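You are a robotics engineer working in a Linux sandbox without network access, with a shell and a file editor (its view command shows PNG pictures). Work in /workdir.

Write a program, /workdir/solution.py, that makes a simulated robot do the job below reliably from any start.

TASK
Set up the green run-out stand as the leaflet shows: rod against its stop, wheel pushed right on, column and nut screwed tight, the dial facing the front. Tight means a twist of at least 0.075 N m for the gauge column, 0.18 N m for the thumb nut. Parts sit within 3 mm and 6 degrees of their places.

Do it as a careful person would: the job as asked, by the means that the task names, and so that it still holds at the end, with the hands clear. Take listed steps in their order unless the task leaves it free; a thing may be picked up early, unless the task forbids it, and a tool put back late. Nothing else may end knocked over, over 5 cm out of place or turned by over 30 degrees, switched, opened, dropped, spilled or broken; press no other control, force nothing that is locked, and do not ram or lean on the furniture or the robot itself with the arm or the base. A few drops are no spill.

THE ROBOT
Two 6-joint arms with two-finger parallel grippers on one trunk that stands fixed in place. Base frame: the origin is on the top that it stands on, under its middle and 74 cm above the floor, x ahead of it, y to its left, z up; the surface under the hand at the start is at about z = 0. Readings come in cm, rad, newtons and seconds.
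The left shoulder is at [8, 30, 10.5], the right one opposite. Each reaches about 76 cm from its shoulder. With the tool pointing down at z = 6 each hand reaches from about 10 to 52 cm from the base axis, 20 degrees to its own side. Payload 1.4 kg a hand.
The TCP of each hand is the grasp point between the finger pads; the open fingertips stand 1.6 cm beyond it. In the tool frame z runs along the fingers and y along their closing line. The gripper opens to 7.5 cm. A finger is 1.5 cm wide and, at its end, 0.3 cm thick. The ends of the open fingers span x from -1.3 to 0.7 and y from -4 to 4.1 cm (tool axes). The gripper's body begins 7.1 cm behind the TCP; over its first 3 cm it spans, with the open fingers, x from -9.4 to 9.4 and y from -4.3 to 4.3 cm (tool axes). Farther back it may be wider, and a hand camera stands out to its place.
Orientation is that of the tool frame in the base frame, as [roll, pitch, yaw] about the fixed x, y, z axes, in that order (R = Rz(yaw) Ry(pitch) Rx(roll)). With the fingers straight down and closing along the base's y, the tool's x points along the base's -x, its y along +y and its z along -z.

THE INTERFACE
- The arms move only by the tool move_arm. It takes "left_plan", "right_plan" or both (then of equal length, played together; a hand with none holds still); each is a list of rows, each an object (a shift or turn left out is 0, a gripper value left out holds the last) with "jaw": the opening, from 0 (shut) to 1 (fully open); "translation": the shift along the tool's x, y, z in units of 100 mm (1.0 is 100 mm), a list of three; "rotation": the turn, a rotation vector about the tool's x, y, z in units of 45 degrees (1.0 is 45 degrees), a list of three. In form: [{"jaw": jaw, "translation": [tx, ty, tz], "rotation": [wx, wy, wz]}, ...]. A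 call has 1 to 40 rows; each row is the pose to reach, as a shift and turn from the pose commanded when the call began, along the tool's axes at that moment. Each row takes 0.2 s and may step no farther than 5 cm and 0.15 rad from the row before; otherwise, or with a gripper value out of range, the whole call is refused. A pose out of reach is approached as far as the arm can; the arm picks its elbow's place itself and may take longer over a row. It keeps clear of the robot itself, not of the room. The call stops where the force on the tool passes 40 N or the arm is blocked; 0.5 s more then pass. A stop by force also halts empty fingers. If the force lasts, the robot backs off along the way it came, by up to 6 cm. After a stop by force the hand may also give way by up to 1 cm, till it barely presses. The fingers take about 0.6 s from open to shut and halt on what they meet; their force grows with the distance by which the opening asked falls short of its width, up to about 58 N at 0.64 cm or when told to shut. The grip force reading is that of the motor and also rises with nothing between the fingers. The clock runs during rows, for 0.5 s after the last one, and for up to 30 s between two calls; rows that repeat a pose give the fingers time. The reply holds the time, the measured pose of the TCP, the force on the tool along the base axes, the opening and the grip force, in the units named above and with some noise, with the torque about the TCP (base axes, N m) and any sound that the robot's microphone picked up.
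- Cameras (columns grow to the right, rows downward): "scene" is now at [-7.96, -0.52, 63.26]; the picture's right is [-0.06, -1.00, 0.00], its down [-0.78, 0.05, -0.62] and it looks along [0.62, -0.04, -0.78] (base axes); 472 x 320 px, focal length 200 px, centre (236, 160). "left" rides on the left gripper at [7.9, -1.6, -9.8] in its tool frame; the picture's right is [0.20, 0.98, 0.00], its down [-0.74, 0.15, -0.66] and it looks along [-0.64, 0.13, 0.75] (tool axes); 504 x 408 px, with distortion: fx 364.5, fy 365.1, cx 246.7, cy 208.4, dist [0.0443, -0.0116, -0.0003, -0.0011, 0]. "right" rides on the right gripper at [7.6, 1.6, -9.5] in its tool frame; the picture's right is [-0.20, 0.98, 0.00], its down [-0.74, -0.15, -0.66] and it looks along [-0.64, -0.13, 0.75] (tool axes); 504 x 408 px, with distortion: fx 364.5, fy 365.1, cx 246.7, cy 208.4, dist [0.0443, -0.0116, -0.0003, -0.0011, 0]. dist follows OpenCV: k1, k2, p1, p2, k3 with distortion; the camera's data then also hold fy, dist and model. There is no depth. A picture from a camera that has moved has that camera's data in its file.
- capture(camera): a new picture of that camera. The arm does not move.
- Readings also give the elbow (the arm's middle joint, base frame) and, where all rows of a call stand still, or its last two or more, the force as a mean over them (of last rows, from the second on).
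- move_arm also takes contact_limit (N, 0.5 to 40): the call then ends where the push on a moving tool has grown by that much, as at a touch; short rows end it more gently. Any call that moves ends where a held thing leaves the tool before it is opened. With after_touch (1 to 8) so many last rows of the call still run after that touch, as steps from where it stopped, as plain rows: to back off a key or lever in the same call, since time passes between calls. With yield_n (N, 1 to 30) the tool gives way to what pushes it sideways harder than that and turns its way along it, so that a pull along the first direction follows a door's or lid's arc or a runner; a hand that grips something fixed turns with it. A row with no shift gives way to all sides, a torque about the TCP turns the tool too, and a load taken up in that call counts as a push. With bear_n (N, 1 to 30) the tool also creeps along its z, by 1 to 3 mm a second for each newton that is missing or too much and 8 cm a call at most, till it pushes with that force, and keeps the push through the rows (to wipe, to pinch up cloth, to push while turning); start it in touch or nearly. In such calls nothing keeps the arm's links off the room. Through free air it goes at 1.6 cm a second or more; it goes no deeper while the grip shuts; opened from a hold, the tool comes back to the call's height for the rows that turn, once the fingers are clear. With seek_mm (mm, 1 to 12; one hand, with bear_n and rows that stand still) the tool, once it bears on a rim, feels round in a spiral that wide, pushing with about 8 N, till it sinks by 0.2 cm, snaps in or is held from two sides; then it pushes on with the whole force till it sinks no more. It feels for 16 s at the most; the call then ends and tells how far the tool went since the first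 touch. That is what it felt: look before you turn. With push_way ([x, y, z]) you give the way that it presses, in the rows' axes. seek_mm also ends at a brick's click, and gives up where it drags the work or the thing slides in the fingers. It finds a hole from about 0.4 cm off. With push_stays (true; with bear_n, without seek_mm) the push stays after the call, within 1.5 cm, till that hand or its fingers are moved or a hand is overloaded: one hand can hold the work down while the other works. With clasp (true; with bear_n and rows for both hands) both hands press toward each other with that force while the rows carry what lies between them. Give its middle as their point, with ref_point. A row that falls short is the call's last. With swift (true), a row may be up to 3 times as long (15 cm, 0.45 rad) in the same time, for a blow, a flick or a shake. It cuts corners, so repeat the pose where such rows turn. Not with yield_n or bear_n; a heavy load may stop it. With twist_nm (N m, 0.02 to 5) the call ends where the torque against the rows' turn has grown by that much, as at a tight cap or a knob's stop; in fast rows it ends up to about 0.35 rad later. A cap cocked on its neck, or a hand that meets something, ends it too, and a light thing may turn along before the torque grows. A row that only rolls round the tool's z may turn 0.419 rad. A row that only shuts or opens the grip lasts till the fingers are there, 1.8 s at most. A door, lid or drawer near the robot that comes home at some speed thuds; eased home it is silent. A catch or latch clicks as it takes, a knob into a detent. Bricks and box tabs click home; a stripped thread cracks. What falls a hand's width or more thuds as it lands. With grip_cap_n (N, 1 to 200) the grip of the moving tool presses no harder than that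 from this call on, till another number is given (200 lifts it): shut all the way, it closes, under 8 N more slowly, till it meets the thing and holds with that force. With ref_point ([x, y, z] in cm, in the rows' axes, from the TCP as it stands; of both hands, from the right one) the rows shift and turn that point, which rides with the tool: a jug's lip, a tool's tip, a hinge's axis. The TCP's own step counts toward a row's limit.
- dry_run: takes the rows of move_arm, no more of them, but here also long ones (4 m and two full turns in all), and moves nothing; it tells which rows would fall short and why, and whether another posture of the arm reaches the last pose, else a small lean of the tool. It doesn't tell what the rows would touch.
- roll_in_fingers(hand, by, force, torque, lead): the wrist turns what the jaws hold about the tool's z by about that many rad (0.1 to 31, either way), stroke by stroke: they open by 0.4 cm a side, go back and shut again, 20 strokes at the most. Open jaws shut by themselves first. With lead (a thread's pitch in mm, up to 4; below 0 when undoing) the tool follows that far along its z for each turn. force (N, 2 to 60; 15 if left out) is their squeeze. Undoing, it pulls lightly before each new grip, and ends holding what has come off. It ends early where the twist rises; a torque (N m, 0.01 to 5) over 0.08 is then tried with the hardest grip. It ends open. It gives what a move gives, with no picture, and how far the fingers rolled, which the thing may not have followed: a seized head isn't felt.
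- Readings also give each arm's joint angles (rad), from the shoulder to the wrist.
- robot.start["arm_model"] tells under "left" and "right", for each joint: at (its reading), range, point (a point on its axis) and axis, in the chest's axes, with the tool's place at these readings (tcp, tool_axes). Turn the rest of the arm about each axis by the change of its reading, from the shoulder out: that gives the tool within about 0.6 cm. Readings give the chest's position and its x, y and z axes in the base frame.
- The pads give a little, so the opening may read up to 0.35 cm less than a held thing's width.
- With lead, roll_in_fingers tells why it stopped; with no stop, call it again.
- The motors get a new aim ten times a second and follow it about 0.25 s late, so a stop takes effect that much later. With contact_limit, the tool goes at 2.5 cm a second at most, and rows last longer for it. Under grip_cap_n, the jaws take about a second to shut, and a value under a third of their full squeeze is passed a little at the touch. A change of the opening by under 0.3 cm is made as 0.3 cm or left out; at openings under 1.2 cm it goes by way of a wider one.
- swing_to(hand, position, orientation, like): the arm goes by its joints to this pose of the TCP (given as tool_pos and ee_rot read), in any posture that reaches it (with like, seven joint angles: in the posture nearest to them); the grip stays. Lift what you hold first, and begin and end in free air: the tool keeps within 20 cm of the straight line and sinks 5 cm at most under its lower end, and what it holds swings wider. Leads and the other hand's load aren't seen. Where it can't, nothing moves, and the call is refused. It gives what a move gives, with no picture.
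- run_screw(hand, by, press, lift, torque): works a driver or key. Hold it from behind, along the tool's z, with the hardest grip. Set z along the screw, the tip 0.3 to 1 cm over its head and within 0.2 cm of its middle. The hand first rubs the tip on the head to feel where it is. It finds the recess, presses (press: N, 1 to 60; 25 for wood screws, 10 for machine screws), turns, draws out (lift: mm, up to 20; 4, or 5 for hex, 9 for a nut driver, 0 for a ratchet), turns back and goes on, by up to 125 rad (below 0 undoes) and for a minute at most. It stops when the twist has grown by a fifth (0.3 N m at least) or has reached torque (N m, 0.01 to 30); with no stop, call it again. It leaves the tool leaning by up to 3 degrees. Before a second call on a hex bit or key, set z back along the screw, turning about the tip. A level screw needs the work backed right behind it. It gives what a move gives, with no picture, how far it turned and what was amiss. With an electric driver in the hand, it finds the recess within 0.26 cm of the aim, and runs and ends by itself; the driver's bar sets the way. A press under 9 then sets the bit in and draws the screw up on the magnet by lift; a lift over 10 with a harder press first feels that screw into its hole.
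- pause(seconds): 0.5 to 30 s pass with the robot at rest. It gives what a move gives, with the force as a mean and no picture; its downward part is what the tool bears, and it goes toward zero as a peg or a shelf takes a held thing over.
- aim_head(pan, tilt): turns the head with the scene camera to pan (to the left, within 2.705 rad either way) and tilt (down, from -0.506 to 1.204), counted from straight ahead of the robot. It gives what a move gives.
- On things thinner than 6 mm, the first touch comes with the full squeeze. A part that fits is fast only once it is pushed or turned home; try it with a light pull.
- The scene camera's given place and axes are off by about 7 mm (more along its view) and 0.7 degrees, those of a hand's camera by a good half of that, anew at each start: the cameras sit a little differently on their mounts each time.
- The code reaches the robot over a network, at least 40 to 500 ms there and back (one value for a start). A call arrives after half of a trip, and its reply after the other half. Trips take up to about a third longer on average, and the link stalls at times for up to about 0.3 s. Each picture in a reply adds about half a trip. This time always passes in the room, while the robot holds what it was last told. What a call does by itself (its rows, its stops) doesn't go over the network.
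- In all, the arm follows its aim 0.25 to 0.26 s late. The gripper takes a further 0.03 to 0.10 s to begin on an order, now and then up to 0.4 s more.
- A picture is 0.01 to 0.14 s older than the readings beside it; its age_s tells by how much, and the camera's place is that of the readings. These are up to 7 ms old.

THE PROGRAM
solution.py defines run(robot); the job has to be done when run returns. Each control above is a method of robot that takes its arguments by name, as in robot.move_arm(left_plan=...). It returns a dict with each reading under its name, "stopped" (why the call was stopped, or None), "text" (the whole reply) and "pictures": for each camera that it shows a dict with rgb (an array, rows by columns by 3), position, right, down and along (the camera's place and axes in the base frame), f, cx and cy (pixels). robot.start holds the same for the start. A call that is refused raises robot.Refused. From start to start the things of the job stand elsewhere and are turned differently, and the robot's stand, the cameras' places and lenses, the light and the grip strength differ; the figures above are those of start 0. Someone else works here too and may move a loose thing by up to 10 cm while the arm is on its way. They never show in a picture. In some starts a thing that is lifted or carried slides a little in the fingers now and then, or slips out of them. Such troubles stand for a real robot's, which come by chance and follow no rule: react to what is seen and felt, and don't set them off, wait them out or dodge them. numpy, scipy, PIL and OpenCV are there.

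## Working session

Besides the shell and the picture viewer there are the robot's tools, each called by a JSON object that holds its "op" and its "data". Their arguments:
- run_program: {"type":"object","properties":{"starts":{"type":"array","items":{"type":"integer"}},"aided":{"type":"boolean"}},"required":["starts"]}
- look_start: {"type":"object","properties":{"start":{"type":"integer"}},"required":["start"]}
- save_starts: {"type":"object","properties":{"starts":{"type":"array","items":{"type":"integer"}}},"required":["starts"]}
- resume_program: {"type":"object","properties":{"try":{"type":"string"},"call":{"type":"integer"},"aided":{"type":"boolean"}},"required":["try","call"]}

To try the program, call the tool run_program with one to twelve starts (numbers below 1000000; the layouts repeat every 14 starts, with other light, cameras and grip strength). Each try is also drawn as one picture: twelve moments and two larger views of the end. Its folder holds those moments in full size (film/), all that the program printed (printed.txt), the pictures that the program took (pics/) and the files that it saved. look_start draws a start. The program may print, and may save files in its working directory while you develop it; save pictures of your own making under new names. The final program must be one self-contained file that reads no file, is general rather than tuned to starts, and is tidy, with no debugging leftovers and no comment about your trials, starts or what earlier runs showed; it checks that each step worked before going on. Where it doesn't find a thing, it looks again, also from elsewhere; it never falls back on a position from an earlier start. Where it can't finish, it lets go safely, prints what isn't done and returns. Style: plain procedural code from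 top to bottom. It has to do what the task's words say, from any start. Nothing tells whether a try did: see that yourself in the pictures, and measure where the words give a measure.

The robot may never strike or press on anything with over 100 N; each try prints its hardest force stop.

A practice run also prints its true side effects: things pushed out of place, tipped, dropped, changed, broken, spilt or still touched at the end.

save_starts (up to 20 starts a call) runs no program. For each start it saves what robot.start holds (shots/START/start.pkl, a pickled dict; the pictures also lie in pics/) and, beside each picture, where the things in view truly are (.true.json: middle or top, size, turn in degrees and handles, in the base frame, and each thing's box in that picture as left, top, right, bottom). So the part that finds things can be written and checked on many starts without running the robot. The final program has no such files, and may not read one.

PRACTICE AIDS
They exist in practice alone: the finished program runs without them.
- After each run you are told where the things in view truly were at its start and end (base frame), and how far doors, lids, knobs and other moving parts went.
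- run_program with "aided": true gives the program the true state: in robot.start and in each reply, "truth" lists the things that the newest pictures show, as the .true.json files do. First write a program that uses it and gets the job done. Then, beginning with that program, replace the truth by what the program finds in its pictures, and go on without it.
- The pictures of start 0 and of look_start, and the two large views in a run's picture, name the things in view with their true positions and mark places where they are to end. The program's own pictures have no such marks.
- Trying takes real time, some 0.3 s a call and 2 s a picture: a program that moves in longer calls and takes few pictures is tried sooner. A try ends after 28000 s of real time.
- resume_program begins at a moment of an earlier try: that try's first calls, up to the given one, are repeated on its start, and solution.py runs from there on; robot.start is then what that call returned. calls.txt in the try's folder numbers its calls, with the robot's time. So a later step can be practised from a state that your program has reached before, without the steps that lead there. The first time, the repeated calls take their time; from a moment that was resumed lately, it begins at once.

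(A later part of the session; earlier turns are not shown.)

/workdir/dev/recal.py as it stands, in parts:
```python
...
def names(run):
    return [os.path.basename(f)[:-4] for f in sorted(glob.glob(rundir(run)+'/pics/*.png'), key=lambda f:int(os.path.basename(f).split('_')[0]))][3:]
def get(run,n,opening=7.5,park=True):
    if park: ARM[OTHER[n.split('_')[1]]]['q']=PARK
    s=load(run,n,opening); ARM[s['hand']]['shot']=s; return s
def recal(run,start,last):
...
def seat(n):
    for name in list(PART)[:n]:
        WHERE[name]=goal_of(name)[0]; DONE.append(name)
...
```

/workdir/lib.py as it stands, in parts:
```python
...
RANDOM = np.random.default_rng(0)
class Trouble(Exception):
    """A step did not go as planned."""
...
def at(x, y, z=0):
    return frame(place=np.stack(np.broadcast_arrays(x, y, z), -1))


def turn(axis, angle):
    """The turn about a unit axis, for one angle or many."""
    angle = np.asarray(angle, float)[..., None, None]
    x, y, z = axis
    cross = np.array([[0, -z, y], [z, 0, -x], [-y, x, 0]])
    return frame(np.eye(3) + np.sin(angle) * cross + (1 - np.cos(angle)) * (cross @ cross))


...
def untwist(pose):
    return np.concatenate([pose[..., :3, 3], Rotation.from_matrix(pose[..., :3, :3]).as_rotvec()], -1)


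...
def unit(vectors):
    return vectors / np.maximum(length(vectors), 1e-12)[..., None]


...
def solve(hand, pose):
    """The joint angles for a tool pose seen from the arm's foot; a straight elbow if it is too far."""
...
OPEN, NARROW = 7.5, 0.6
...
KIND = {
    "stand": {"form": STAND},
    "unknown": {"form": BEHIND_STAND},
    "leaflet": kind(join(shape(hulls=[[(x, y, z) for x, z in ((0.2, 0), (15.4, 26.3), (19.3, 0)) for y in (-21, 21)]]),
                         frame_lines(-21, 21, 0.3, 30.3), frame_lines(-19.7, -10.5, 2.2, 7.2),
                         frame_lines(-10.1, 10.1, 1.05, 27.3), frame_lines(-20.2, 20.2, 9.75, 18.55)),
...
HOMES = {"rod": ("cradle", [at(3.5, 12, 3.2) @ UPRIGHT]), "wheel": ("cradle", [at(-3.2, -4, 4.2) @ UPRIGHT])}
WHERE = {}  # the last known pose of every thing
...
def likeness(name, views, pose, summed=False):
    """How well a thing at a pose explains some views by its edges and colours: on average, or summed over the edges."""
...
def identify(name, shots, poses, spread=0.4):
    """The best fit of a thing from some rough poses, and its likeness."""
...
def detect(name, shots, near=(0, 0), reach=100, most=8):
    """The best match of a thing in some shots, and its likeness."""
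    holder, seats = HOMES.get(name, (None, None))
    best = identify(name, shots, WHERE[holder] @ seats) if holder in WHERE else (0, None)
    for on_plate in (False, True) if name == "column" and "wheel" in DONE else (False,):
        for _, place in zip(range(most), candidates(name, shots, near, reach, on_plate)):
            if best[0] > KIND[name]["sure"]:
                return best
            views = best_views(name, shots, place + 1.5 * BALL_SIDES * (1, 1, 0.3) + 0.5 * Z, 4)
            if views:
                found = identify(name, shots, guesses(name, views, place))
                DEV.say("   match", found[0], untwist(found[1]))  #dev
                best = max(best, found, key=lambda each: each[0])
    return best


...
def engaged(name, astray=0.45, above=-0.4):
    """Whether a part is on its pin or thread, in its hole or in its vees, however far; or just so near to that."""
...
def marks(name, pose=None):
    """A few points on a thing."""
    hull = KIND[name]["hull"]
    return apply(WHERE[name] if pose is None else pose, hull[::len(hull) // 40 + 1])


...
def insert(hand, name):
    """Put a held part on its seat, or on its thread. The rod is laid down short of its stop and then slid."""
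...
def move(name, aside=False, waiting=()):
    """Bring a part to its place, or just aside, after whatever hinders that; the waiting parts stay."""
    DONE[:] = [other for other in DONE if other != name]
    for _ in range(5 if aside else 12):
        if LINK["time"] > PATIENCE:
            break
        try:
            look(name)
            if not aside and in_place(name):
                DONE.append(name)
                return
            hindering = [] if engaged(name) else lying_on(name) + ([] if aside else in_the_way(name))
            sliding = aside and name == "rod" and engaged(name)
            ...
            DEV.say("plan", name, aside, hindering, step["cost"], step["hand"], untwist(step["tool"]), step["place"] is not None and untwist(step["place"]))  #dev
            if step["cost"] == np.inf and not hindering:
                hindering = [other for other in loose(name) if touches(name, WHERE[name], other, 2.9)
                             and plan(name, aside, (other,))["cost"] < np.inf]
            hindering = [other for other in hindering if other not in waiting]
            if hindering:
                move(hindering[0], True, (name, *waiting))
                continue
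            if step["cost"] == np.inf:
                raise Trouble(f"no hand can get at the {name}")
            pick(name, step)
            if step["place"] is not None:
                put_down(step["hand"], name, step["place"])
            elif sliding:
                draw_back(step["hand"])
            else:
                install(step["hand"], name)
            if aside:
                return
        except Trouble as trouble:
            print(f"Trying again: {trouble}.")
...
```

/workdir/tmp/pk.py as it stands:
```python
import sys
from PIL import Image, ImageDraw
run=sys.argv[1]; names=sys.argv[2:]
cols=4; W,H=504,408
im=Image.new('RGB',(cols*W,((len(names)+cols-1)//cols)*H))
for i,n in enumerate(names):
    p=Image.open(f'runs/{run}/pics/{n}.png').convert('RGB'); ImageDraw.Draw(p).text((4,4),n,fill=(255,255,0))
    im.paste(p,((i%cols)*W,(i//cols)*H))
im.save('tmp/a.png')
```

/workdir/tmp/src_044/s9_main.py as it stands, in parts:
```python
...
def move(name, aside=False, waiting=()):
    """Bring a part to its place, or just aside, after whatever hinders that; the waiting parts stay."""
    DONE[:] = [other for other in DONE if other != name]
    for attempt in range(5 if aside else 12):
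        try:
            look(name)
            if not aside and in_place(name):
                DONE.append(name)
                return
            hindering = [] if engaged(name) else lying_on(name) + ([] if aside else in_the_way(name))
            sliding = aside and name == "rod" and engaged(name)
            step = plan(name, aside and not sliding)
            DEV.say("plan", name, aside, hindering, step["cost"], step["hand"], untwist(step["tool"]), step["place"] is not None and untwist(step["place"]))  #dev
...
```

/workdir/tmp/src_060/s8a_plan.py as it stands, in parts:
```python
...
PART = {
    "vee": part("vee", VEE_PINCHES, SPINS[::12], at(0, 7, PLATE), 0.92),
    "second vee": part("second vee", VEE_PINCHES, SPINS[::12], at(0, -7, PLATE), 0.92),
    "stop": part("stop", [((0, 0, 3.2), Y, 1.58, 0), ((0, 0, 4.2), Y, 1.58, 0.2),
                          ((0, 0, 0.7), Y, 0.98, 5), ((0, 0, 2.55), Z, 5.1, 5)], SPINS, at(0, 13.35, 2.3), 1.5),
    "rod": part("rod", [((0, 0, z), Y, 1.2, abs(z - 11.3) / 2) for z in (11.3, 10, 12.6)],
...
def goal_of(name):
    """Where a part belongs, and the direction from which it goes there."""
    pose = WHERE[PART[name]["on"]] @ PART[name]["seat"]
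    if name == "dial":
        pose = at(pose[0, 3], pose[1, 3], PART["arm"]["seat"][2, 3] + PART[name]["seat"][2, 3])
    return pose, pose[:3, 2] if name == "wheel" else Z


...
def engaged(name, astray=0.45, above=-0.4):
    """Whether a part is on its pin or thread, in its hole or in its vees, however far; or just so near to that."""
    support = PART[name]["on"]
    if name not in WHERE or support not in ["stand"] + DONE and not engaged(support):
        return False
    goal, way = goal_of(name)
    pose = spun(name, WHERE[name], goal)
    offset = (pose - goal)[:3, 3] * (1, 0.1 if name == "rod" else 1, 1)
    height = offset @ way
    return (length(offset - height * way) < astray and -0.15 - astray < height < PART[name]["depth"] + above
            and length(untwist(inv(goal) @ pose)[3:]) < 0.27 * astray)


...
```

```bash
cd /workdir; sed -n 218,248p src/s5_motion.py; cat > tmp/r131b.py <<'E'
import sys; sys.path.insert(0,'/workdir/dev')
from recal import *
R='062_start131'; recal(R,131,116)
seat(3)
N=[n for n in names(R) if int(n.split('_')[0])>=234]
shots=[get(R,n) for n in N]
for px in ((0,-0.18),(0,-0.1),(0,-0.05),(0,0)):
    A=np.zeros((3,3)); b=np.zeros(3)
    for s in shots:
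        d=s['camera'][:3,:3]@unit(np.array([px[0],px[1],1.])); P=np.eye(3)-np.outer(d,d); A+=P; b+=P@s['camera'][:3,3]
    print(px,np.linalg.solve(A,b))
E
python tmp/r131b.py | tail -5; ls runs/061_start120/pics | grep png | tr '\n' ' '
```

```text
def viewpoints(hand, targets, near, far, steep, lowest, opening=NARROW, askew=0.0, most=60):
    """Random joint angles, in reach and clear of things, from which the camera faces one of some targets.

    The target shows within askew of the spot just past the fingertips, under a slope whose sine is at least steep.
    """
    count, targets = 12000, np.atleast_2d(targets)
    targets = targets[RANDOM.integers(len(targets), size=count)]
    way = targets - ARM[hand]["foot"][:3, 3]
    swing, lean, pitch, spin = RANDOM.uniform((-1.2, -1.1, -0.7, -np.pi), (1.2, 1.1, 1.2, np.pi), (count, 4)).T
    poses = turn(Z, np.arctan2(way[:, 1], way[:, 0]) + swing) @ turn(X, lean) @ turn(Y, -pitch) @ DOWN @ turn(Z, spin)
    sight = unit((0, -0.27, 1) + RANDOM.uniform(-askew, askew, (count, 3)) * (1, 0.5, 0))
    spot = apply(ARM[hand]["mount"], RANDOM.uniform(near, far, (count, 1)) * sight)
    poses[:, :3, 3] = targets - (poses[:, :3, :3] @ spot[..., None])[..., 0]
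    slope = unit((poses @ ARM[hand]["mount"])[:, :3, 3] - targets)[:, 2]
    q = joints_for(hand, poses[(slope > steep) & (poses[:, 2, 3] > lowest)])
    q, free = q[leeway(hand, q) > 0.06], []
    for first in range(0, len(q), 150):
        if len(free) < most:
            free += list(q[first:first + 150][clearance(hand, q[first:first + 150], opening, furniture()) > 2])
    return np.reshape(free[:most], (-1, 6))


def pretend(hand, q, shot, opening=None):
    """What a shot like this one would cover if it were taken at other joint angles."""
    arms = {name: (arm["q"], arm["opening"]) for name, arm in ARM.items()}
    arms[hand] = q, ARM[hand]["opening"] if opening is None else opening
    return dict(shot, hand=hand, arms=arms, camera=tool_at(hand, q) @ ARM[hand]["mount"])


(0, -0.18) [-4.217  4.434  2.056]
(0, -0.1) [-2.901  4.692  3.5  ]
(0, -0.05) [-2.213  4.859  4.538]
(0, 0) [-1.65   5.026  5.665]
000_left.png 000_right.png 000_scene.png 007_left.png 010_left.png 012_left.png 016_right.png 018_right.png 021_right.png 025_left.png 029_left.png 032_left.png 034_left.png 037_left.png 040_left.png 042_left.png 045_left.png 047_left.png 050_left.png 052_left.png 055_left.png 057_left.png 060_left.png 062_left.png 065_left.png 067_left.png 071_left.png 075_left.png 079_right.png 083_right.png 085_right.png 088_right.png 092_right.png 094_right.png 097_right.png 099_right.png 102_right.png 104_right.png 107_right.png 109_right.png 111_right.png 114_right.png 116_right.png 118_right.png 120_right.png 123_right.png 127_left.png 129_left.png 131_left.png 141_left.png 142_right.png 159_left.png 161_left.png 164_left.png 166_left.png 168_left.png 179_left.png 192_left.png 194_left.png 196_left.png 209_left.png 210_right.png 226_right.png 228_right.png 230_right.png 232_right.png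 234_right.png 243_right.png 244_left.png 264_left.png 266_left.png 270_right.png 272_right.png 274_right.png 276_right.png 279_right.png 281_right.png 283_right.png 285_right.png 287_right.png 289_right.png 292_right.png 294_right.png 296_right.png 298_right.png 301_left.png 305_left.png 307_left.png 309_left.png 311_left.png 313_left.png 315_left.png 317_left.png 319_left.png 323_right.png 325_right.png 327_right.png 330_right.png 333_right.png 336_right.png 339_left.png 341_left.png 343_left.png 352_left.png 353_right.png 382_left.png 384_left.png 386_left.png 388_left.png 390_left.png 392_left.png 394_left.png 403_left.png 404_right.png 423_left.png 425_left.png 428_right.png 430_right.png 432_right.png 435_right.png 437_right.png 446_right.png 447_left.png 555_left.png 557_left.png 560_right.png 562_right.png 564_right.png 575_right.png 576_left.png 601_left.png 603_left.png 607_right.png 609_right.png 611_right.png 613_right.png 615_right.png 624_right.png 639_right.png 641_right.png 643_right.png 656_right.png 657_left.png 675_left.png 677_left.png 680_right.png 682_right.png 685_left.png 693_left.png 694_right.png 900_left.png 902_left.png 904_left.png 906_left.png 908_left.png 917_left.png 918_right.png 940_left.png 942_left.png 944_left.png 953_left.png 954_right.png 963_left.png 965_left.png 967_left.png 973_left.png 974_right.png 983_left.png 985_left.png 987_left.png 989_left.png 992_right.png 994_right.png 
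```

```bash
cd /workdir; nproc; grep -n "RANDOM =" src/*.py; cat runs/061_start120/printed.txt; python tmp/pk.py 061_start120 264_left 270_right 272_right 274_right 279_right 281_right 287_right 292_right 298_right 301_left 339_left 341_left
cat > tmp/r131c.py <<'E'
import sys; sys.path.insert(0,'/workdir/dev')
from recal import *
import lib
R='062_start131'; recal(R,131,116)
lib.RANDOM.normal(size=int(sys.argv[1]))
N=[n for n in names(R) if int(n.split('_')[0])<=116]
shots=[get(R,n,o) for n,o in zip(N,[OPEN,4.5,NARROW]*2+[NARROW]*100)]
for name in ("vee", "second vee", "stop", "wheel", "rod"):
    sc,p=detect(name,shots); print('FOUND',name,sc,marks(name,p).mean(0),untwist(p)); WHERE[name]=p
E
for k in 1 2 3; do (OMP_NUM_THREADS=1 python tmp/r131c.py $k > tmp/o$k.txt 2>&1 &) ; done; sleep 75; for k in 1 2 3; do grep -A1 -E "candidate rod|FOUND rod" tmp/o$k.txt | cut -c1-110; echo; done
```

```text
2
src/s1_frames.py:20:RANDOM = np.random.default_rng(0)
Trying again: no hand can get at the rod.
Trying again: no hand can get at the rod.
The stand is set up.
[0 0s cpu20]   candidate rod [ -6.6 -41.4   1. ] 0.589
[0 0s cpu26]    match 0.237 [-26.661 -36.475   0.345   1.308   1.04    1.038]
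[0 0s cpu26]   candidate rod [ -4.2 -43.2   1. ] 0.557
[0 0s cpu27]    match 0.269 [ -3.201 -42.247   0.245  -1.324  -1.016   1.018]
[0 0s cpu27]   candidate rod [ -7.8 -43.8   1. ] 0.53
[0 0s cpu28]    match 0.073 [-24.072 -29.699   0.696   1.481   0.624   0.623]
[0 0s cpu28]   candidate rod [ -5.4 -45.6   1. ] 0.489
[0 0s cpu29]    match 0.173 [ -3.408 -47.47    0.66   -1.302  -1.04    1.052]
[0 0s cpu29]   candidate rod [  1.2 -28.8   1. ] 0.482
[0 0s cpu35]    match 0.239 [ -4.861 -49.298   0.683   0.316   2.062   2.053]
[0 0s cpu35]   candidate rod [ 6.  25.8  3. ] 0.362
[0 0s cpu41]    match 0.433 [15.938 46.548  3.28   1.546 -0.341 -0.339]
[0 0s cpu41]   candidate rod [41.4 22.2  3. ] 0.335
[0 0s cpu47]    match 0.067 [42.709 20.857 -0.053 -1.568  0.004 -0.005]
[0 0s cpu47]   candidate rod [  0.  -31.2   1. ] 0.307

[0 0s cpu20]   candidate rod [ -6.6 -41.4   1. ] 0.589
[0 0s cpu26]    match 0.237 [-26.661 -36.475   0.345   1.308   1.04    1.038]
[0 0s cpu26]   candidate rod [ -4.2 -43.2   1. ] 0.557
[0 0s cpu27]    match 0.269 [ -3.201 -42.247   0.245  -1.324  -1.016   1.018]
[0 0s cpu27]   candidate rod [ -7.8 -43.8   1. ] 0.53
[0 0s cpu28]    match 0.073 [-24.072 -29.699   0.696   1.481   0.624   0.623]
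[0 0s cpu28]   candidate rod [ -5.4 -45.6   1. ] 0.489
[0 0s cpu29]    match 0.173 [ -3.408 -47.47    0.66   -1.302  -1.04    1.052]
[0 0s cpu29]   candidate rod [  1.2 -28.8   1. ] 0.482
[0 0s cpu35]    match 0.239 [ -4.861 -49.298   0.683   0.316   2.062   2.053]
[0 0s cpu35]   candidate rod [ 6.  25.8  3. ] 0.362
[0 0s cpu42]    match 0.433 [15.938 46.548  3.28   1.546 -0.341 -0.339]
[0 0s cpu42]   candidate rod [41.4 22.2  3. ] 0.335
[0 0s cpu47]    match 0.067 [42.709 20.857 -0.053 -1.568  0.004 -0.005]
[0 0s cpu47]   candidate rod [  0.  -31.2   1. ] 0.307

[0 0s cpu20]   candidate rod [ -6.6 -41.4   1. ] 0.589
[0 0s cpu26]    match 0.237 [-26.661 -36.475   0.345   1.308   1.04    1.038]
[0 0s cpu26]   candidate rod [ -4.2 -43.2   1. ] 0.557
[0 0s cpu27]    match 0.269 [ -3.201 -42.247   0.245  -1.324  -1.016   1.018]
[0 0s cpu27]   candidate rod [ -7.8 -43.8   1. ] 0.53
[0 0s cpu28]    match 0.073 [-24.072 -29.699   0.696   1.481   0.624   0.623]
[0 0s cpu28]   candidate rod [ -5.4 -45.6   1. ] 0.489
[0 0s cpu29]    match 0.173 [ -3.408 -47.47    0.66   -1.302  -1.04    1.052]
[0 0s cpu29]   candidate rod [  1.2 -28.8   1. ] 0.482
[0 0s cpu35]    match 0.239 [ -4.861 -49.298   0.683   0.316   2.062   2.053]
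[0 0s cpu35]   candidate rod [ 6.  25.8  3. ] 0.362
[0 0s cpu41]    match 0.433 [15.938 46.548  3.28   1.546 -0.341 -0.339]
[0 0s cpu41]   candidate rod [41.4 22.2  3. ] 0.335
[0 0s cpu47]    match 0.067 [42.709 20.857 -0.053 -1.568  0.004 -0.005]
[0 0s cpu47]   candidate rod [  0.  -31.2   1. ] 0.307
```

View /workdir/tmp/a.png

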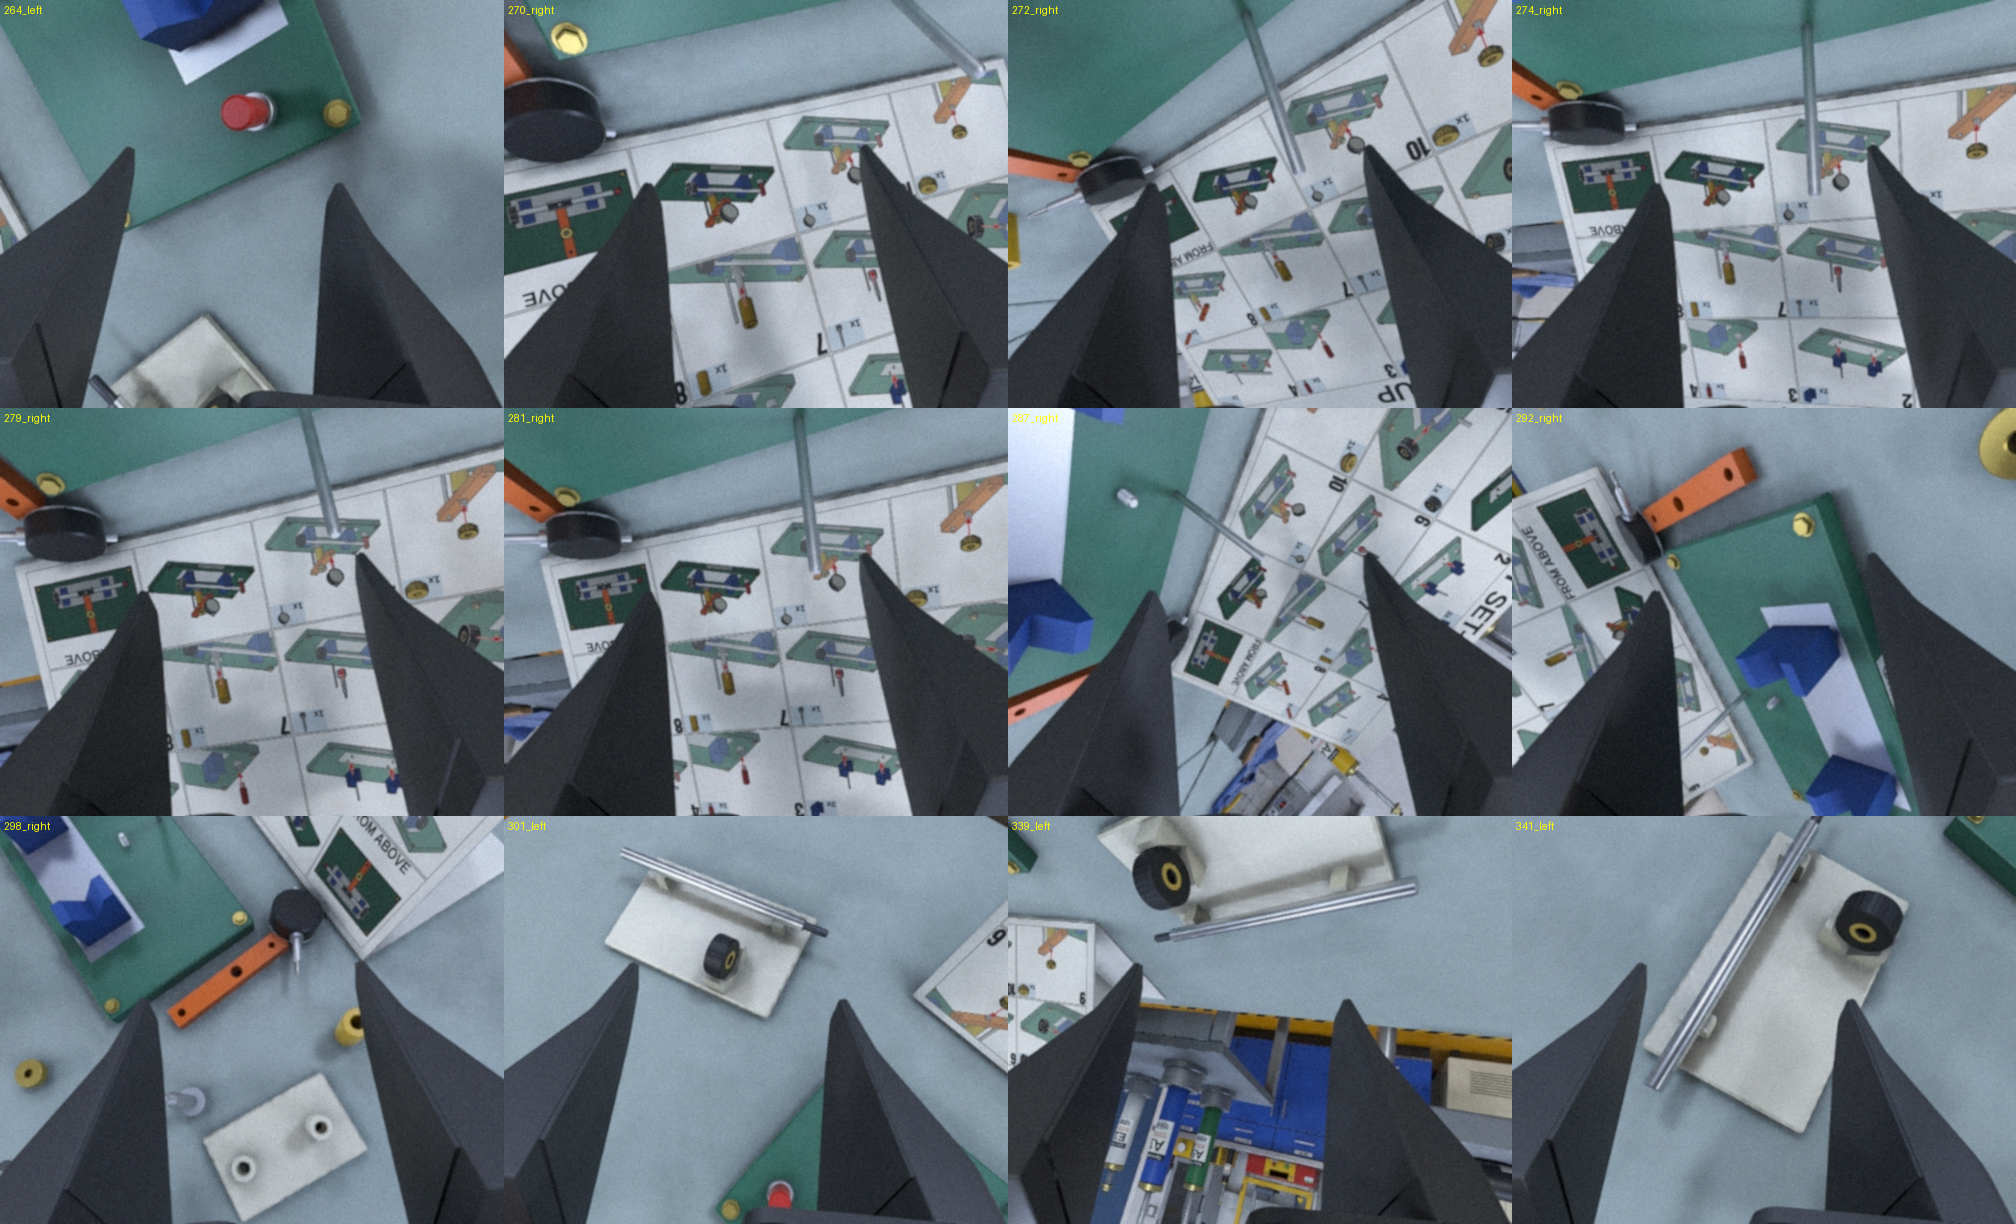

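```bash
cd /workdir; cp -r src tmp/src_062; sed -n 66,77p src/s8a_plan.py; sed -n 436,450p src/s8b_handle.py
python - <<'E'
p='src/s7_find.py'; s=open(p).read()
old='''    """The best match of a thing in some shots, and its likeness."""
    holder, seats = HOMES.get(name, (None, None))
    best = identify(name, shots, WHERE[holder] @ seats) if holder in WHERE else (0, None)
'''
new='''    """The best match of a thing in some shots, and its likeness. At first sight, a fair match on its holder will do."""
    holder, seats = HOMES.get(name, (None, None))
    best = identify(name, shots, WHERE[holder] @ seats) if holder in WHERE else (0, None)
    if name not in WHERE and best[0] > 0.6 * KIND[name]["sure"]:
        return best
'''
assert old in s; open(p,'w').write(s.replace(old,new))
p='src/s9_main.py'; s=open(p).read()
old='''    for _ in range(5 if aside else 12):
'''
new='''    for attempt in range(5 if aside else 12):
'''
assert old in s; s=s.replace(old,new)
old='''            if step["cost"] == np.inf:
                raise Trouble(f"no hand can get at the {name}")
'''
new='''            if step["cost"] == np.inf:
                if attempt % 3 == 2 and not engaged(name):
                    del WHERE[name]  # something else may have been taken for it
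                raise Trouble(f"no hand can get at the {name}")
'''
assert old in s; s=s.replace(old,new); open(p,'w').write(s)
E
python build.py lib; awk 'length>120' lib.py | head; ls runs | tail -40 | tr '\n' ' '; ls tmp/cal_*; grep -n "WHERE\[" src/s8*.py src/s9*.py src/s5*.py | cut -c1-150
```

```text
}  # in the order of the leaflet
DONE, TIGHT = [], []  # the parts that are in place, and those that have been screwed tight


def goal_of(name):
    """Where a part belongs, and the direction from which it goes there."""
    pose = WHERE[PART[name]["on"]] @ PART[name]["seat"]
    if name == "dial":
        pose = at(pose[0, 3], pose[1, 3], PART["arm"]["seat"][2, 3] + PART[name]["seat"][2, 3])
    return pose, pose[:3, 2] if name == "wheel" else Z


def let_go(hand):
    """Free a hand after trouble. What it holds is left on its pin, on a free spot or where it came from."""
    arm, name = ARM[hand], ARM[hand]["holds"]
    arm["failed"] += [tool_at(hand, q) for q in arm["booked"][:1]]
    places = free_places(name, 24) + [arm["source"]] if name and not engaged(name) else []
    for place in [at(0, 0, z) @ place for z in (0, 0.7, 1.5) for place in places]:
        try:
            if arm["holds"]:
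                put_down(hand, name, place)
        except Trouble as trouble:
            DEV.say("let go", trouble)  #dev
            continue
    if arm["close"]:
        release(hand)
    arm["booked"] = []
2224 lines
        DEV.say("lower", asked, height, WHERE[arm["holds"]][:3, 3] - goal[:3, 3], untwist(WHERE[arm["holds"]] @ inv(goal))[3:])  #dev
        DEV.say("press", force, height, WHERE[arm["holds"]][:3, 3] - goal[:3, 3], untwist(WHERE[arm["holds"]] @ inv(goal))[3:], bias)  #dev
        DEV.say("turn", turned, angle, "twist", twists[-1], twists[-1] - np.median(twists), lag, arm["torque"][2], "astray", astray, height, arm["opening"], [DEV.S["truth"].get(name, {}).get(k) for k in ("yaw", "foot_top_z")])  #dev
            DEV.say("plan", name, aside, hindering, step["cost"], step["hand"], untwist(step["tool"]), step["place"] is not None and untwist(step["place"]))  #dev
050_start103 051_start104 051_start105 051_start106 051_start107 051_start108 051_start109 052_start102 052_start105 052_start109 053_start102 054_start102 055_start105 056_start105 057_start100 057_start102 057_start103 057_start105 058_start110 058_start111 058_start112 058_start113 059_start114 059_start115 059_start116 059_start117 061_start118 061_start119 061_start120 061_start121 061_start122 061_start123 061_start124 061_start125 062_start126 062_start127 062_start128 062_start129 062_start130 062_start131 tmp/cal_059_start114.pkl
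tmp/cal_059_start115.pkl
tmp/cal_062_start131.pkl
src/s8a_plan.py:72:    pose = WHERE[PART[name]["on"]] @ PART[name]["seat"]
src/s8a_plan.py:156:    return untwist(inv(WHERE["dial"]) @ goal_of("dial")[0])[5] + 2 * np.pi * np.array([0, -1, 1])
src/s8a_plan.py:184:    if max((WHERE[name] @ inv(rest))[2, 2] for rest in KIND[name]["rests"]) < np.cos(0.07):
src/s8a_plan.py:189:    return list(roomiest(name, at(*shifts.T, -apply(WHERE[name], KIND[name]["hull"])[:, 2].min()) @ WHERE[name], count))
src/s8a_plan.py:243:    pose = spun(name, WHERE[name], goal)
src/s8a_plan.py:253:    poses = rested(name, WHERE[name]) @ PART[name]["alike"]
src/s8b_handle.py:11:    return apply(WHERE[name] if pose is None else pose, hull[::len(hull) // 40 + 1])
src/s8b_handle.py:19:        points, pixels, normals = outline(shot, KIND[each]["form"], seen @ WHERE[each], bodies)
src/s8b_handle.py:20:        moved = project(shot, apply(seen @ centre @ twist(1e-4 * np.eye(6)) @ inv(centre) @ WHERE[each], points))
src/s8b_handle.py:45:    terms = [(shot, KIND[name]["form"], lambda x, pose=seen @ WHERE[name]: inv(twist(x)) @ pose, screens(shot, (name,)))
src/s8b_handle.py:73:        return 0, WHERE[name]
src/s8b_handle.py:77:        slid = at(*np.outer(np.arange(0, play, 0.1), way).T) @ spun(name, goal, WHERE[name])
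src/s8b_handle.py:79:        poses = [refine(name, views, pose, 0.15) for pose in (WHERE[name], likeliest)]
src/s8b_handle.py:85:        pose = identify(name, shots, [rested(name, WHERE[name], 0.2)])[1]
src/s8b_handle.py:97:                WHERE[name] = pose
src/s8b_handle.py:110:            DEV.say("look", name, score, untwist(pose), misfit(name, pose, WHERE[name]))  #dev
src/s8b_handle.py:112:                WHERE[name] = pose
src/s8b_handle.py:123:            WHERE[name] = pose
src/s8b_handle.py:126:            WHERE[name] = found
src/s8b_handle.py:162:    WHERE[name] = pose @ arm["grip"]
src/s8b_handle.py:163:    DEV.say("held", name, untwist(WHERE[name]))  #dev
src/s8b_handle.py:195:    approach = inv(pose) @ likest(name, rested(name, WHERE[name]), pose @ grip)
src/s8b_handle.py:198:    views, seen = [(shot, screens(shot, (name,)))], rested(name, WHERE[name], 0.2)
src/s8b_handle.py:201:        score, (shift, angle) = match(name, views, seen[None], 0)[0], misfit(name, seen, WHERE[name])
src/s8b_handle.py:205:    WHERE[name] = likest(name, seen, pose @ approach)
src/s8b_handle.py:206:    pose = WHERE[name] @ inv(approach)
src/s8b_handle.py:207:    arm.update(width=width, source=WHERE[name], close=True, watched=False)
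src/s8b_handle.py:212:    WHERE[name] = tool(hand) @ arm["grip"]
src/s8b_handle.py:237:        goal = spun(name, goal, WHERE[name])
src/s8b_handle.py:252:    return (WHERE[ARM[hand]["holds"]] - goal)[:3, 3] @ way
src/s8b_handle.py:264:        astray = length((WHERE[arm["holds"]] - goal)[:3, 3] - way * height)
src/s8b_handle.py:271:        DEV.say("lower", asked, height, WHERE[arm["holds"]][:3, 3] - goal[:3, 3], untwist(WHERE[arm["holds"]] @ inv(goal))[3:]) 
src/s8b_handle.py:288:        aim = q + bias + strain(hand, q, WHERE[arm["holds"]][:3, 3], -way * force)
src/s8b_handle.py:295:        DEV.say("press", force, height, WHERE[arm["holds"]][:3, 3] - goal[:3, 3], untwist(WHERE[arm["holds"]] @ inv(goal))[3:], 
src/s8b_handle.py:307:        DEV.say("slide", asked, WHERE["rod"][:3, 3] - seat[:3, 3], untwist(WHERE["rod"] @ inv(seat))[3:])  #dev
src/s8b_handle.py:340:    start, loaded = WHERE["rod"], engaged("wheel")
src/s8b_handle.py:343:        WHERE["wheel"] = WHERE["rod"] @ inv(start) @ WHERE["wheel"]
src/s8b_handle.py:367:    pose, wanted = spun("dial", goal_of("dial")[0], WHERE["dial"]), to_front()
src/s8b_handle.py:385:    arm, goal = ARM[hand], likest(name, goal_of(name)[0], WHERE[name])
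src/s8b_handle.py:415:            WHERE[name], arm["grip"] = pose, inv(tool(hand)) @ pose  # its thread holds it, wherever the hand is
src/s8b_handle.py:433:        WHERE[name] = place
src/s9_main.py:21:                    WHERE[name] = pose
src/s9_main.py:40:    return gaps(solids(KIND[other]["form"], WHERE[other]), apply(poses, KIND[name]["hull"]), 0).min() < margin
src/s9_main.py:45:    lifted = at(0, 0, np.linspace(1, LIFT[2], 6)) @ WHERE[name]
src/s9_main.py:55:            or (touches(other, WHERE[other], "stand", 0.3) and marks(other)[:, 2].mean() > PLATE)]
src/s9_main.py:62:        WHERE[earlier] = goal_of(earlier)[0]
src/s9_main.py:72:    shift, angle = misfit(name, WHERE[name], goal)
src/s9_main.py:117:                hindering = [other for other in loose(name) if touches(name, WHERE[name], other, 2.9)
src/s9_main.py:125:                    del WHERE[name]  # something else may have been taken for it
src/s5_motion.py:22:            WHERE[arm["holds"]] = tool(hand) @ arm["grip"]
src/s5_motion.py:57:            WHERE[name] = at(*tool(hand)[:2, 3]) @ KIND[name]["rests"][0]
```

```bash
cd /workdir; cat > tmp/home.py <<'E'
import sys; sys.path.insert(0,'/workdir/dev')
from recal import *
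R,start,last=sys.argv[1],int(sys.argv[2]),int(sys.argv[3]); recal(R,start,last)
N=[n for n in names(R) if int(n.split('_')[0])<=last]
shots=[get(R,n,o) for n,o in zip(N,[OPEN,4.5,NARROW]*2+[NARROW]*100)]
for k in range(3):
  for name in ('wheel','rod'):
    sc,p=identify(name,shots,WHERE['cradle']@HOMES[name][1]); print('HOME',name,round(sc,3),marks(name,p).mean(0))
E
(OMP_NUM_THREADS=1 python tmp/home.py 061_start120 120 123 2>&1 | grep -E "HOME|Error|^cradle" > tmp/o1.txt &); OMP_NUM_THREADS=1 python tmp/home.py 062_start131 131 116 | grep HOME; sleep 28; cat tmp/o1.txt; grep -h "found rod\|found wheel" runs/0[45]*/log.txt | awk '{print $5,$6}' | sort | awk '{a[$1]=a[$1]" "$2} END{for(k in a)print k,a[k]}'
```

```text
HOME wheel 0.793 [ 3.211 34.893  4.166]
HOME rod 0.411 [10.792 35.443  3.264]
HOME wheel 0.794 [ 3.211 34.892  4.163]
HOME rod 0.41 [10.792 35.442  3.27 ]
HOME wheel 0.792 [ 3.212 34.893  4.175]
HOME rod 0.415 [10.793 35.444  3.264]
cradle 0.38853732757966053
HOME wheel 0.73 [11.627 31.453  4.144]
HOME rod 0.497 [17.094 36.699  3.169]
HOME wheel 0.747 [11.625 31.459  4.142]
HOME rod 0.496 [17.094 36.705  3.17 ]
HOME wheel 0.748 [11.626 31.458  4.142]
HOME rod 0.494 [17.09  36.704  3.178]
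rod  0.501 0.515 0.602 0.636 0.646 0.65 0.66 0.66 0.661 0.691 0.692 0.732 0.743
wheel  0.7 0.709 0.724 0.732 0.75 0.765 0.775 0.799 0.8 0.812 0.815 0.818 0.827
```

```bash
cd /workdir; sed -n 44,66p src/s8a_plan.py; sed -n 129,152p src/s8a_plan.py; sed -n 164,191p src/s8a_plan.py; grep -n "goal_of(" src/*.py | grep -v "#dev" | cut -c1-140
```

```text
DIAL_PINCHES = ([((0, 0, 0), apply(turn(X, angle), Y), 5.25, abs(angle) / 2)
                 for angle in (-0.9, -0.68, -0.4, 0, 0.4, 0.68, 0.9)]
                + [((0, y, z), X, 2, 0.1) for y, z in ((0, 0.8), (1.2, 0), (-1.2, 0))]
                + [((0, 0, z), apply(turn(Z, angle), Y), 0.78, -z)
                   for z in (-4, -5) for angle in (-1.3, -1, -0.26, 0, 0.26, 1, 1.3, 1.57)])
PART = {
    "vee": part("vee", VEE_PINCHES, SPINS[::12], at(0, 7, PLATE), 0.92),
    "second vee": part("second vee", VEE_PINCHES, SPINS[::12], at(0, -7, PLATE), 0.92),
    "stop": part("stop", [((0, 0, 3.2), Y, 1.58, 0), ((0, 0, 4.2), Y, 1.58, 0.2),
                          ((0, 0, 0.7), Y, 0.98, 5), ((0, 0, 2.55), Z, 5.1, 5)], SPINS, at(0, 13.35, 2.3), 1.5),
    "rod": part("rod", [((0, 0, z), Y, 1.2, abs(z - 11.3) / 2) for z in (11.3, 10, 12.6)],
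                SPINS, at(0, 12.6, 5.85) @ UPRIGHT, 1.6),
    "wheel": part("wheel", [((0, 0, 0), Y, 4, 0), ((0, 0, 0), Z, 1.8, 5)], either_end(0), at(0, 0, 22.37), 2.5, "rod"),
    "column": part("column", [((0, 0, z), Y, 1.2, z / 20) for z in (3.2, 4.6, 5.6, 6.4, 7.2)]
                   + [((0, 0, 1.1), Y, 2.6, 0.2)], SPINS, at(7, 0, PLATE), 1.22, screwed=0.075),
    "sleeve": part("sleeve", [((0, 0, z), Y, 2.56, abs(z - 2.5) / 14) for z in (2.5, 3.9, 1.1)]
                   + [((0, 0, 2.5), Z, 5, 5)], either_end(5), at(7, 0, 4.4), 8.0),
    "arm": part("arm", [((x, 0, 0.7), Y, 2.2, abs(x + 1) / 4) for x in (-1, -3.2, 1.5)] + [((-1.5, 0, 0.7), Z, 1.4, 0)],
                [SAME, at(0, 0, 1.4) @ FLIP], at(7, 0, 9.4), 3.0),
    "nut": part("nut", [((0, 0, 1.05), Y, 2.8, 0), ((0, 0, 0.72), Y, 2.8, 1), ((0, 0, 0.78), Z, 1.57, 0.5)],
                SPINS, at(7, 0, 10.8), 1.6, screwed=0.18),
    "dial": part("dial", DIAL_PINCHES, [SAME], at(-7, 0, 4.6), 4.3, "arm"),
}  # in the order of the leaflet
def seat_options(hand, name, costs, grips=None, without=()):
    """The options for putting a part in its place. The dial may go in turned, and screws want room to turn."""
    goal, way = goal_of(name)
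    lift = way * (PART[name]["depth"] + 1.5)
    if name == "dial":
        turned = abs(untwist(SPINS)[:, 5])
        costs = costs[:, None] + 0.6 * (turned + (turned > 0))
        return options(hand, name, goal @ SPINS, lift, costs, grips, without, 1200)
    totals, tools = options(hand, name, goal @ PART[name]["alike"], lift, costs, grips, without)
    if PART[name]["screwed"]:
        some, widths = np.isfinite(totals), grips[1] if grips else PART[name]["widths"]
        least, most = spins(hand, name, tools[some], widths[some], without)
        slant = 1 + tools[some, 2, 2]
        totals[some] += 12 * slant + 30 * slant ** 2 + 4 / (most - least + 0.25) - 2
    return totals, tools


def swivel_costs(hand, costs, tools):
    """Add to the costs of grips on the dial in its hole for what they would leave it off the front."""
    some, wanted = np.isfinite(costs), to_front()[:, None]
    left = abs(wanted - np.clip(wanted, *spins(hand, "dial", tools[some], PART["dial"]["widths"][some], ()))).min(0)
    costs[some] += 3 * left
    return costs

def roomiest(name, poses, count, without=()):
    """Some of a part's poses that are well away from all else."""
    room = gaps(furniture((name, *without)), marks(name, poses), 0, 4.5).min(1)
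    return poses[np.argsort(-room, kind="stable")[:min(count, (room > 3).sum())]]


def free_places(name, count):
    """Poses in which a part can be put down for a while, mostly between the arms. The column may stand on the stand."""
    middle = (ARM["left"]["base"] + ARM["right"]["base"])[:2, 3] / 2
    spots = np.r_[RANDOM.uniform((8, -18), (26, 18), (4 * count, 2)),
                  RANDOM.uniform((8, -45), (40, 45), (6 * count, 2))]
    rests = np.array(KIND[name]["rests"])[RANDOM.choice(STEADY[name], len(spots))]
    poses = at(*(middle + RANDOM.permutation(spots)).T) @ turn(Z, RANDOM.uniform(0, 2 * np.pi, len(spots))) @ rests
    ledges = at(*grid([6.5, 9], [-13, -10.5, 10.5, 13], [PLATE]).T)
    return [*roomiest(name, poses, count), *roomiest(name, ledges, 8 * (name == "column"), ("stand",))]


def nearer_places(name, count):
    """Poses in which a part that lies level would lie as it does, but in easier reach."""
    points = marks(name)
    if max((WHERE[name] @ inv(rest))[2, 2] for rest in KIND[name]["rests"]) < np.cos(0.07):
        return []
    base = min((arm["base"][:2, 3] for arm in ARM.values()), key=lambda base: length(base - points[0, :2]))
    shares = RANDOM.uniform(0.2, 0.8, (10 * count, 1))
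    shifts = shares * (base + RANDOM.uniform((20, -20), (30, 20), (10 * count, 2)) - points[0, :2])
    return list(roomiest(name, at(*shifts.T, -apply(WHERE[name], KIND[name]["hull"])[:, 2].min()) @ WHERE[name], count))


src/s8a_plan.py:70:def goal_of(name):
src/s8a_plan.py:120:    goal = goal_of(name)[0]
src/s8a_plan.py:131:    goal, way = goal_of(name)
src/s8a_plan.py:156:    return untwist(inv(WHERE["dial"]) @ goal_of("dial")[0])[5] + 2 * np.pi * np.array([0, -1, 1])
src/s8a_plan.py:242:    goal, way = goal_of(name)
src/s8a_plan.py:275:    tilt = np.arccos(np.clip((place @ PART[name]["alike"])[:, 2, :3] @ goal_of(name)[0][2, :3], -1, 1)).min()
src/s8b_handle.py:75:        goal, way = goal_of(name)
src/s8b_handle.py:235:    arm, (goal, way) = ARM[hand], goal_of(name)
src/s8b_handle.py:315:    arm, way, depth = ARM[hand], goal_of(name)[1], PART[name]["depth"]
src/s8b_handle.py:316:    HOMES[name] = "stand", at(*np.outer([0, 0.4, 0.8], way).T) @ goal_of(name)[0]
src/s8b_handle.py:341:    settle(hand, at(0, -2.2, 0.1) @ likest("rod", goal_of("rod")[0], start) @ inv(ARM[hand]["grip"]), 0.3, 0.3)
src/s8b_handle.py:367:    pose, wanted = spun("dial", goal_of("dial")[0], WHERE["dial"]), to_front()
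src/s8b_handle.py:385:    arm, goal = ARM[hand], likest(name, goal_of(name)[0], WHERE[name])
src/s9_main.py:52:    goal, way = goal_of(name)
src/s9_main.py:62:        WHERE[earlier] = goal_of(earlier)[0]
src/s9_main.py:71:    goal = PART["rod"]["seat"] @ PART[name]["seat"] if name == "wheel" else goal_of(name)[0]
```

```bash
cd /workdir; python - <<'E'
p='src/s8a_plan.py'; s=open(p).read()
old='''    pose = WHERE[PART[name]["on"]] @ PART[name]["seat"]
'''
new='''    support = PART[name]["on"]
    pose = (WHERE[support] if support in WHERE else goal_of(support)[0]) @ PART[name]["seat"]
'''
assert old in s; open(p,'w').write(s.replace(old,new))
E
cat > dev/main_ph.py <<'E'


def assemble():
    print("rod after survey", marks("rod").mean(0))
    WHERE["rod"] = at(-5.5, -7.8, 0.6) @ turn(X, -np.pi / 2)
    print("planted", marks("rod").mean(0))
    for name in ("vee", "second vee", "stop", "rod"):
        move(name)
    raise Trouble("the test ends here")
E
python build.py dev/main_ph.py
```

```text
2234 lines
```

{"op": "run_program", "data": {"starts": [131], "aided": true}}

```text
start 131: the program ran to its end; ended at 933 s after 400 calls; force stops 0; side effects: none; picture: runs/064_start131/film.png
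truly, at the start (base frame, cm): end stop middle [45.1, -21.8, 3.6], turned 141.0 degrees; test rod middle [40.9, 47.1, 3.2], turned -115.0 degrees; gauge board middle [47.1, -22.9, 2.8], turned -104.0 degrees; cradle board middle [37.7, 48.5, 1.6], turned -115.0 degrees; leaflet middle [60.0, 5.8, 13.3], turned -93.0 degrees
truly, at the end (base frame, cm): dowelled vee block middle [30.0, 18.5, 4.5], turned -90.0 degrees; dowelled vee block middle [30.0, 4.5, 4.5], turned -90.0 degrees; end stop middle [30.0, 24.9, 4.9], turned 143.0 degrees; test rod middle [30.0, 12.0, 5.9], turned -90.0 degrees; height sleeve middle [17.4, -0.7, 2.5], turned -92.0 degrees; thumb nut middle [19.3, -7.9, 0.8], turned -92.0 degrees; leaflet middle [60.0, 5.8, 13.3], turned -93.0 degrees
rod after survey [10.761 35.384  3.22 ]
planted [-5.511  4.434  0.606]
Trying again: the right arm finds no free way.
Trying again: the left hand is held back.
Trying again: the left arm finds no free way.
Trying again: no hand can get at the rod.
Trying again: no hand can get at the rod.
Trying again: no hand can get at the rod.
Stopped, as the test ends here. Not done: wheel, column, sleeve, arm, nut, dial.
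```

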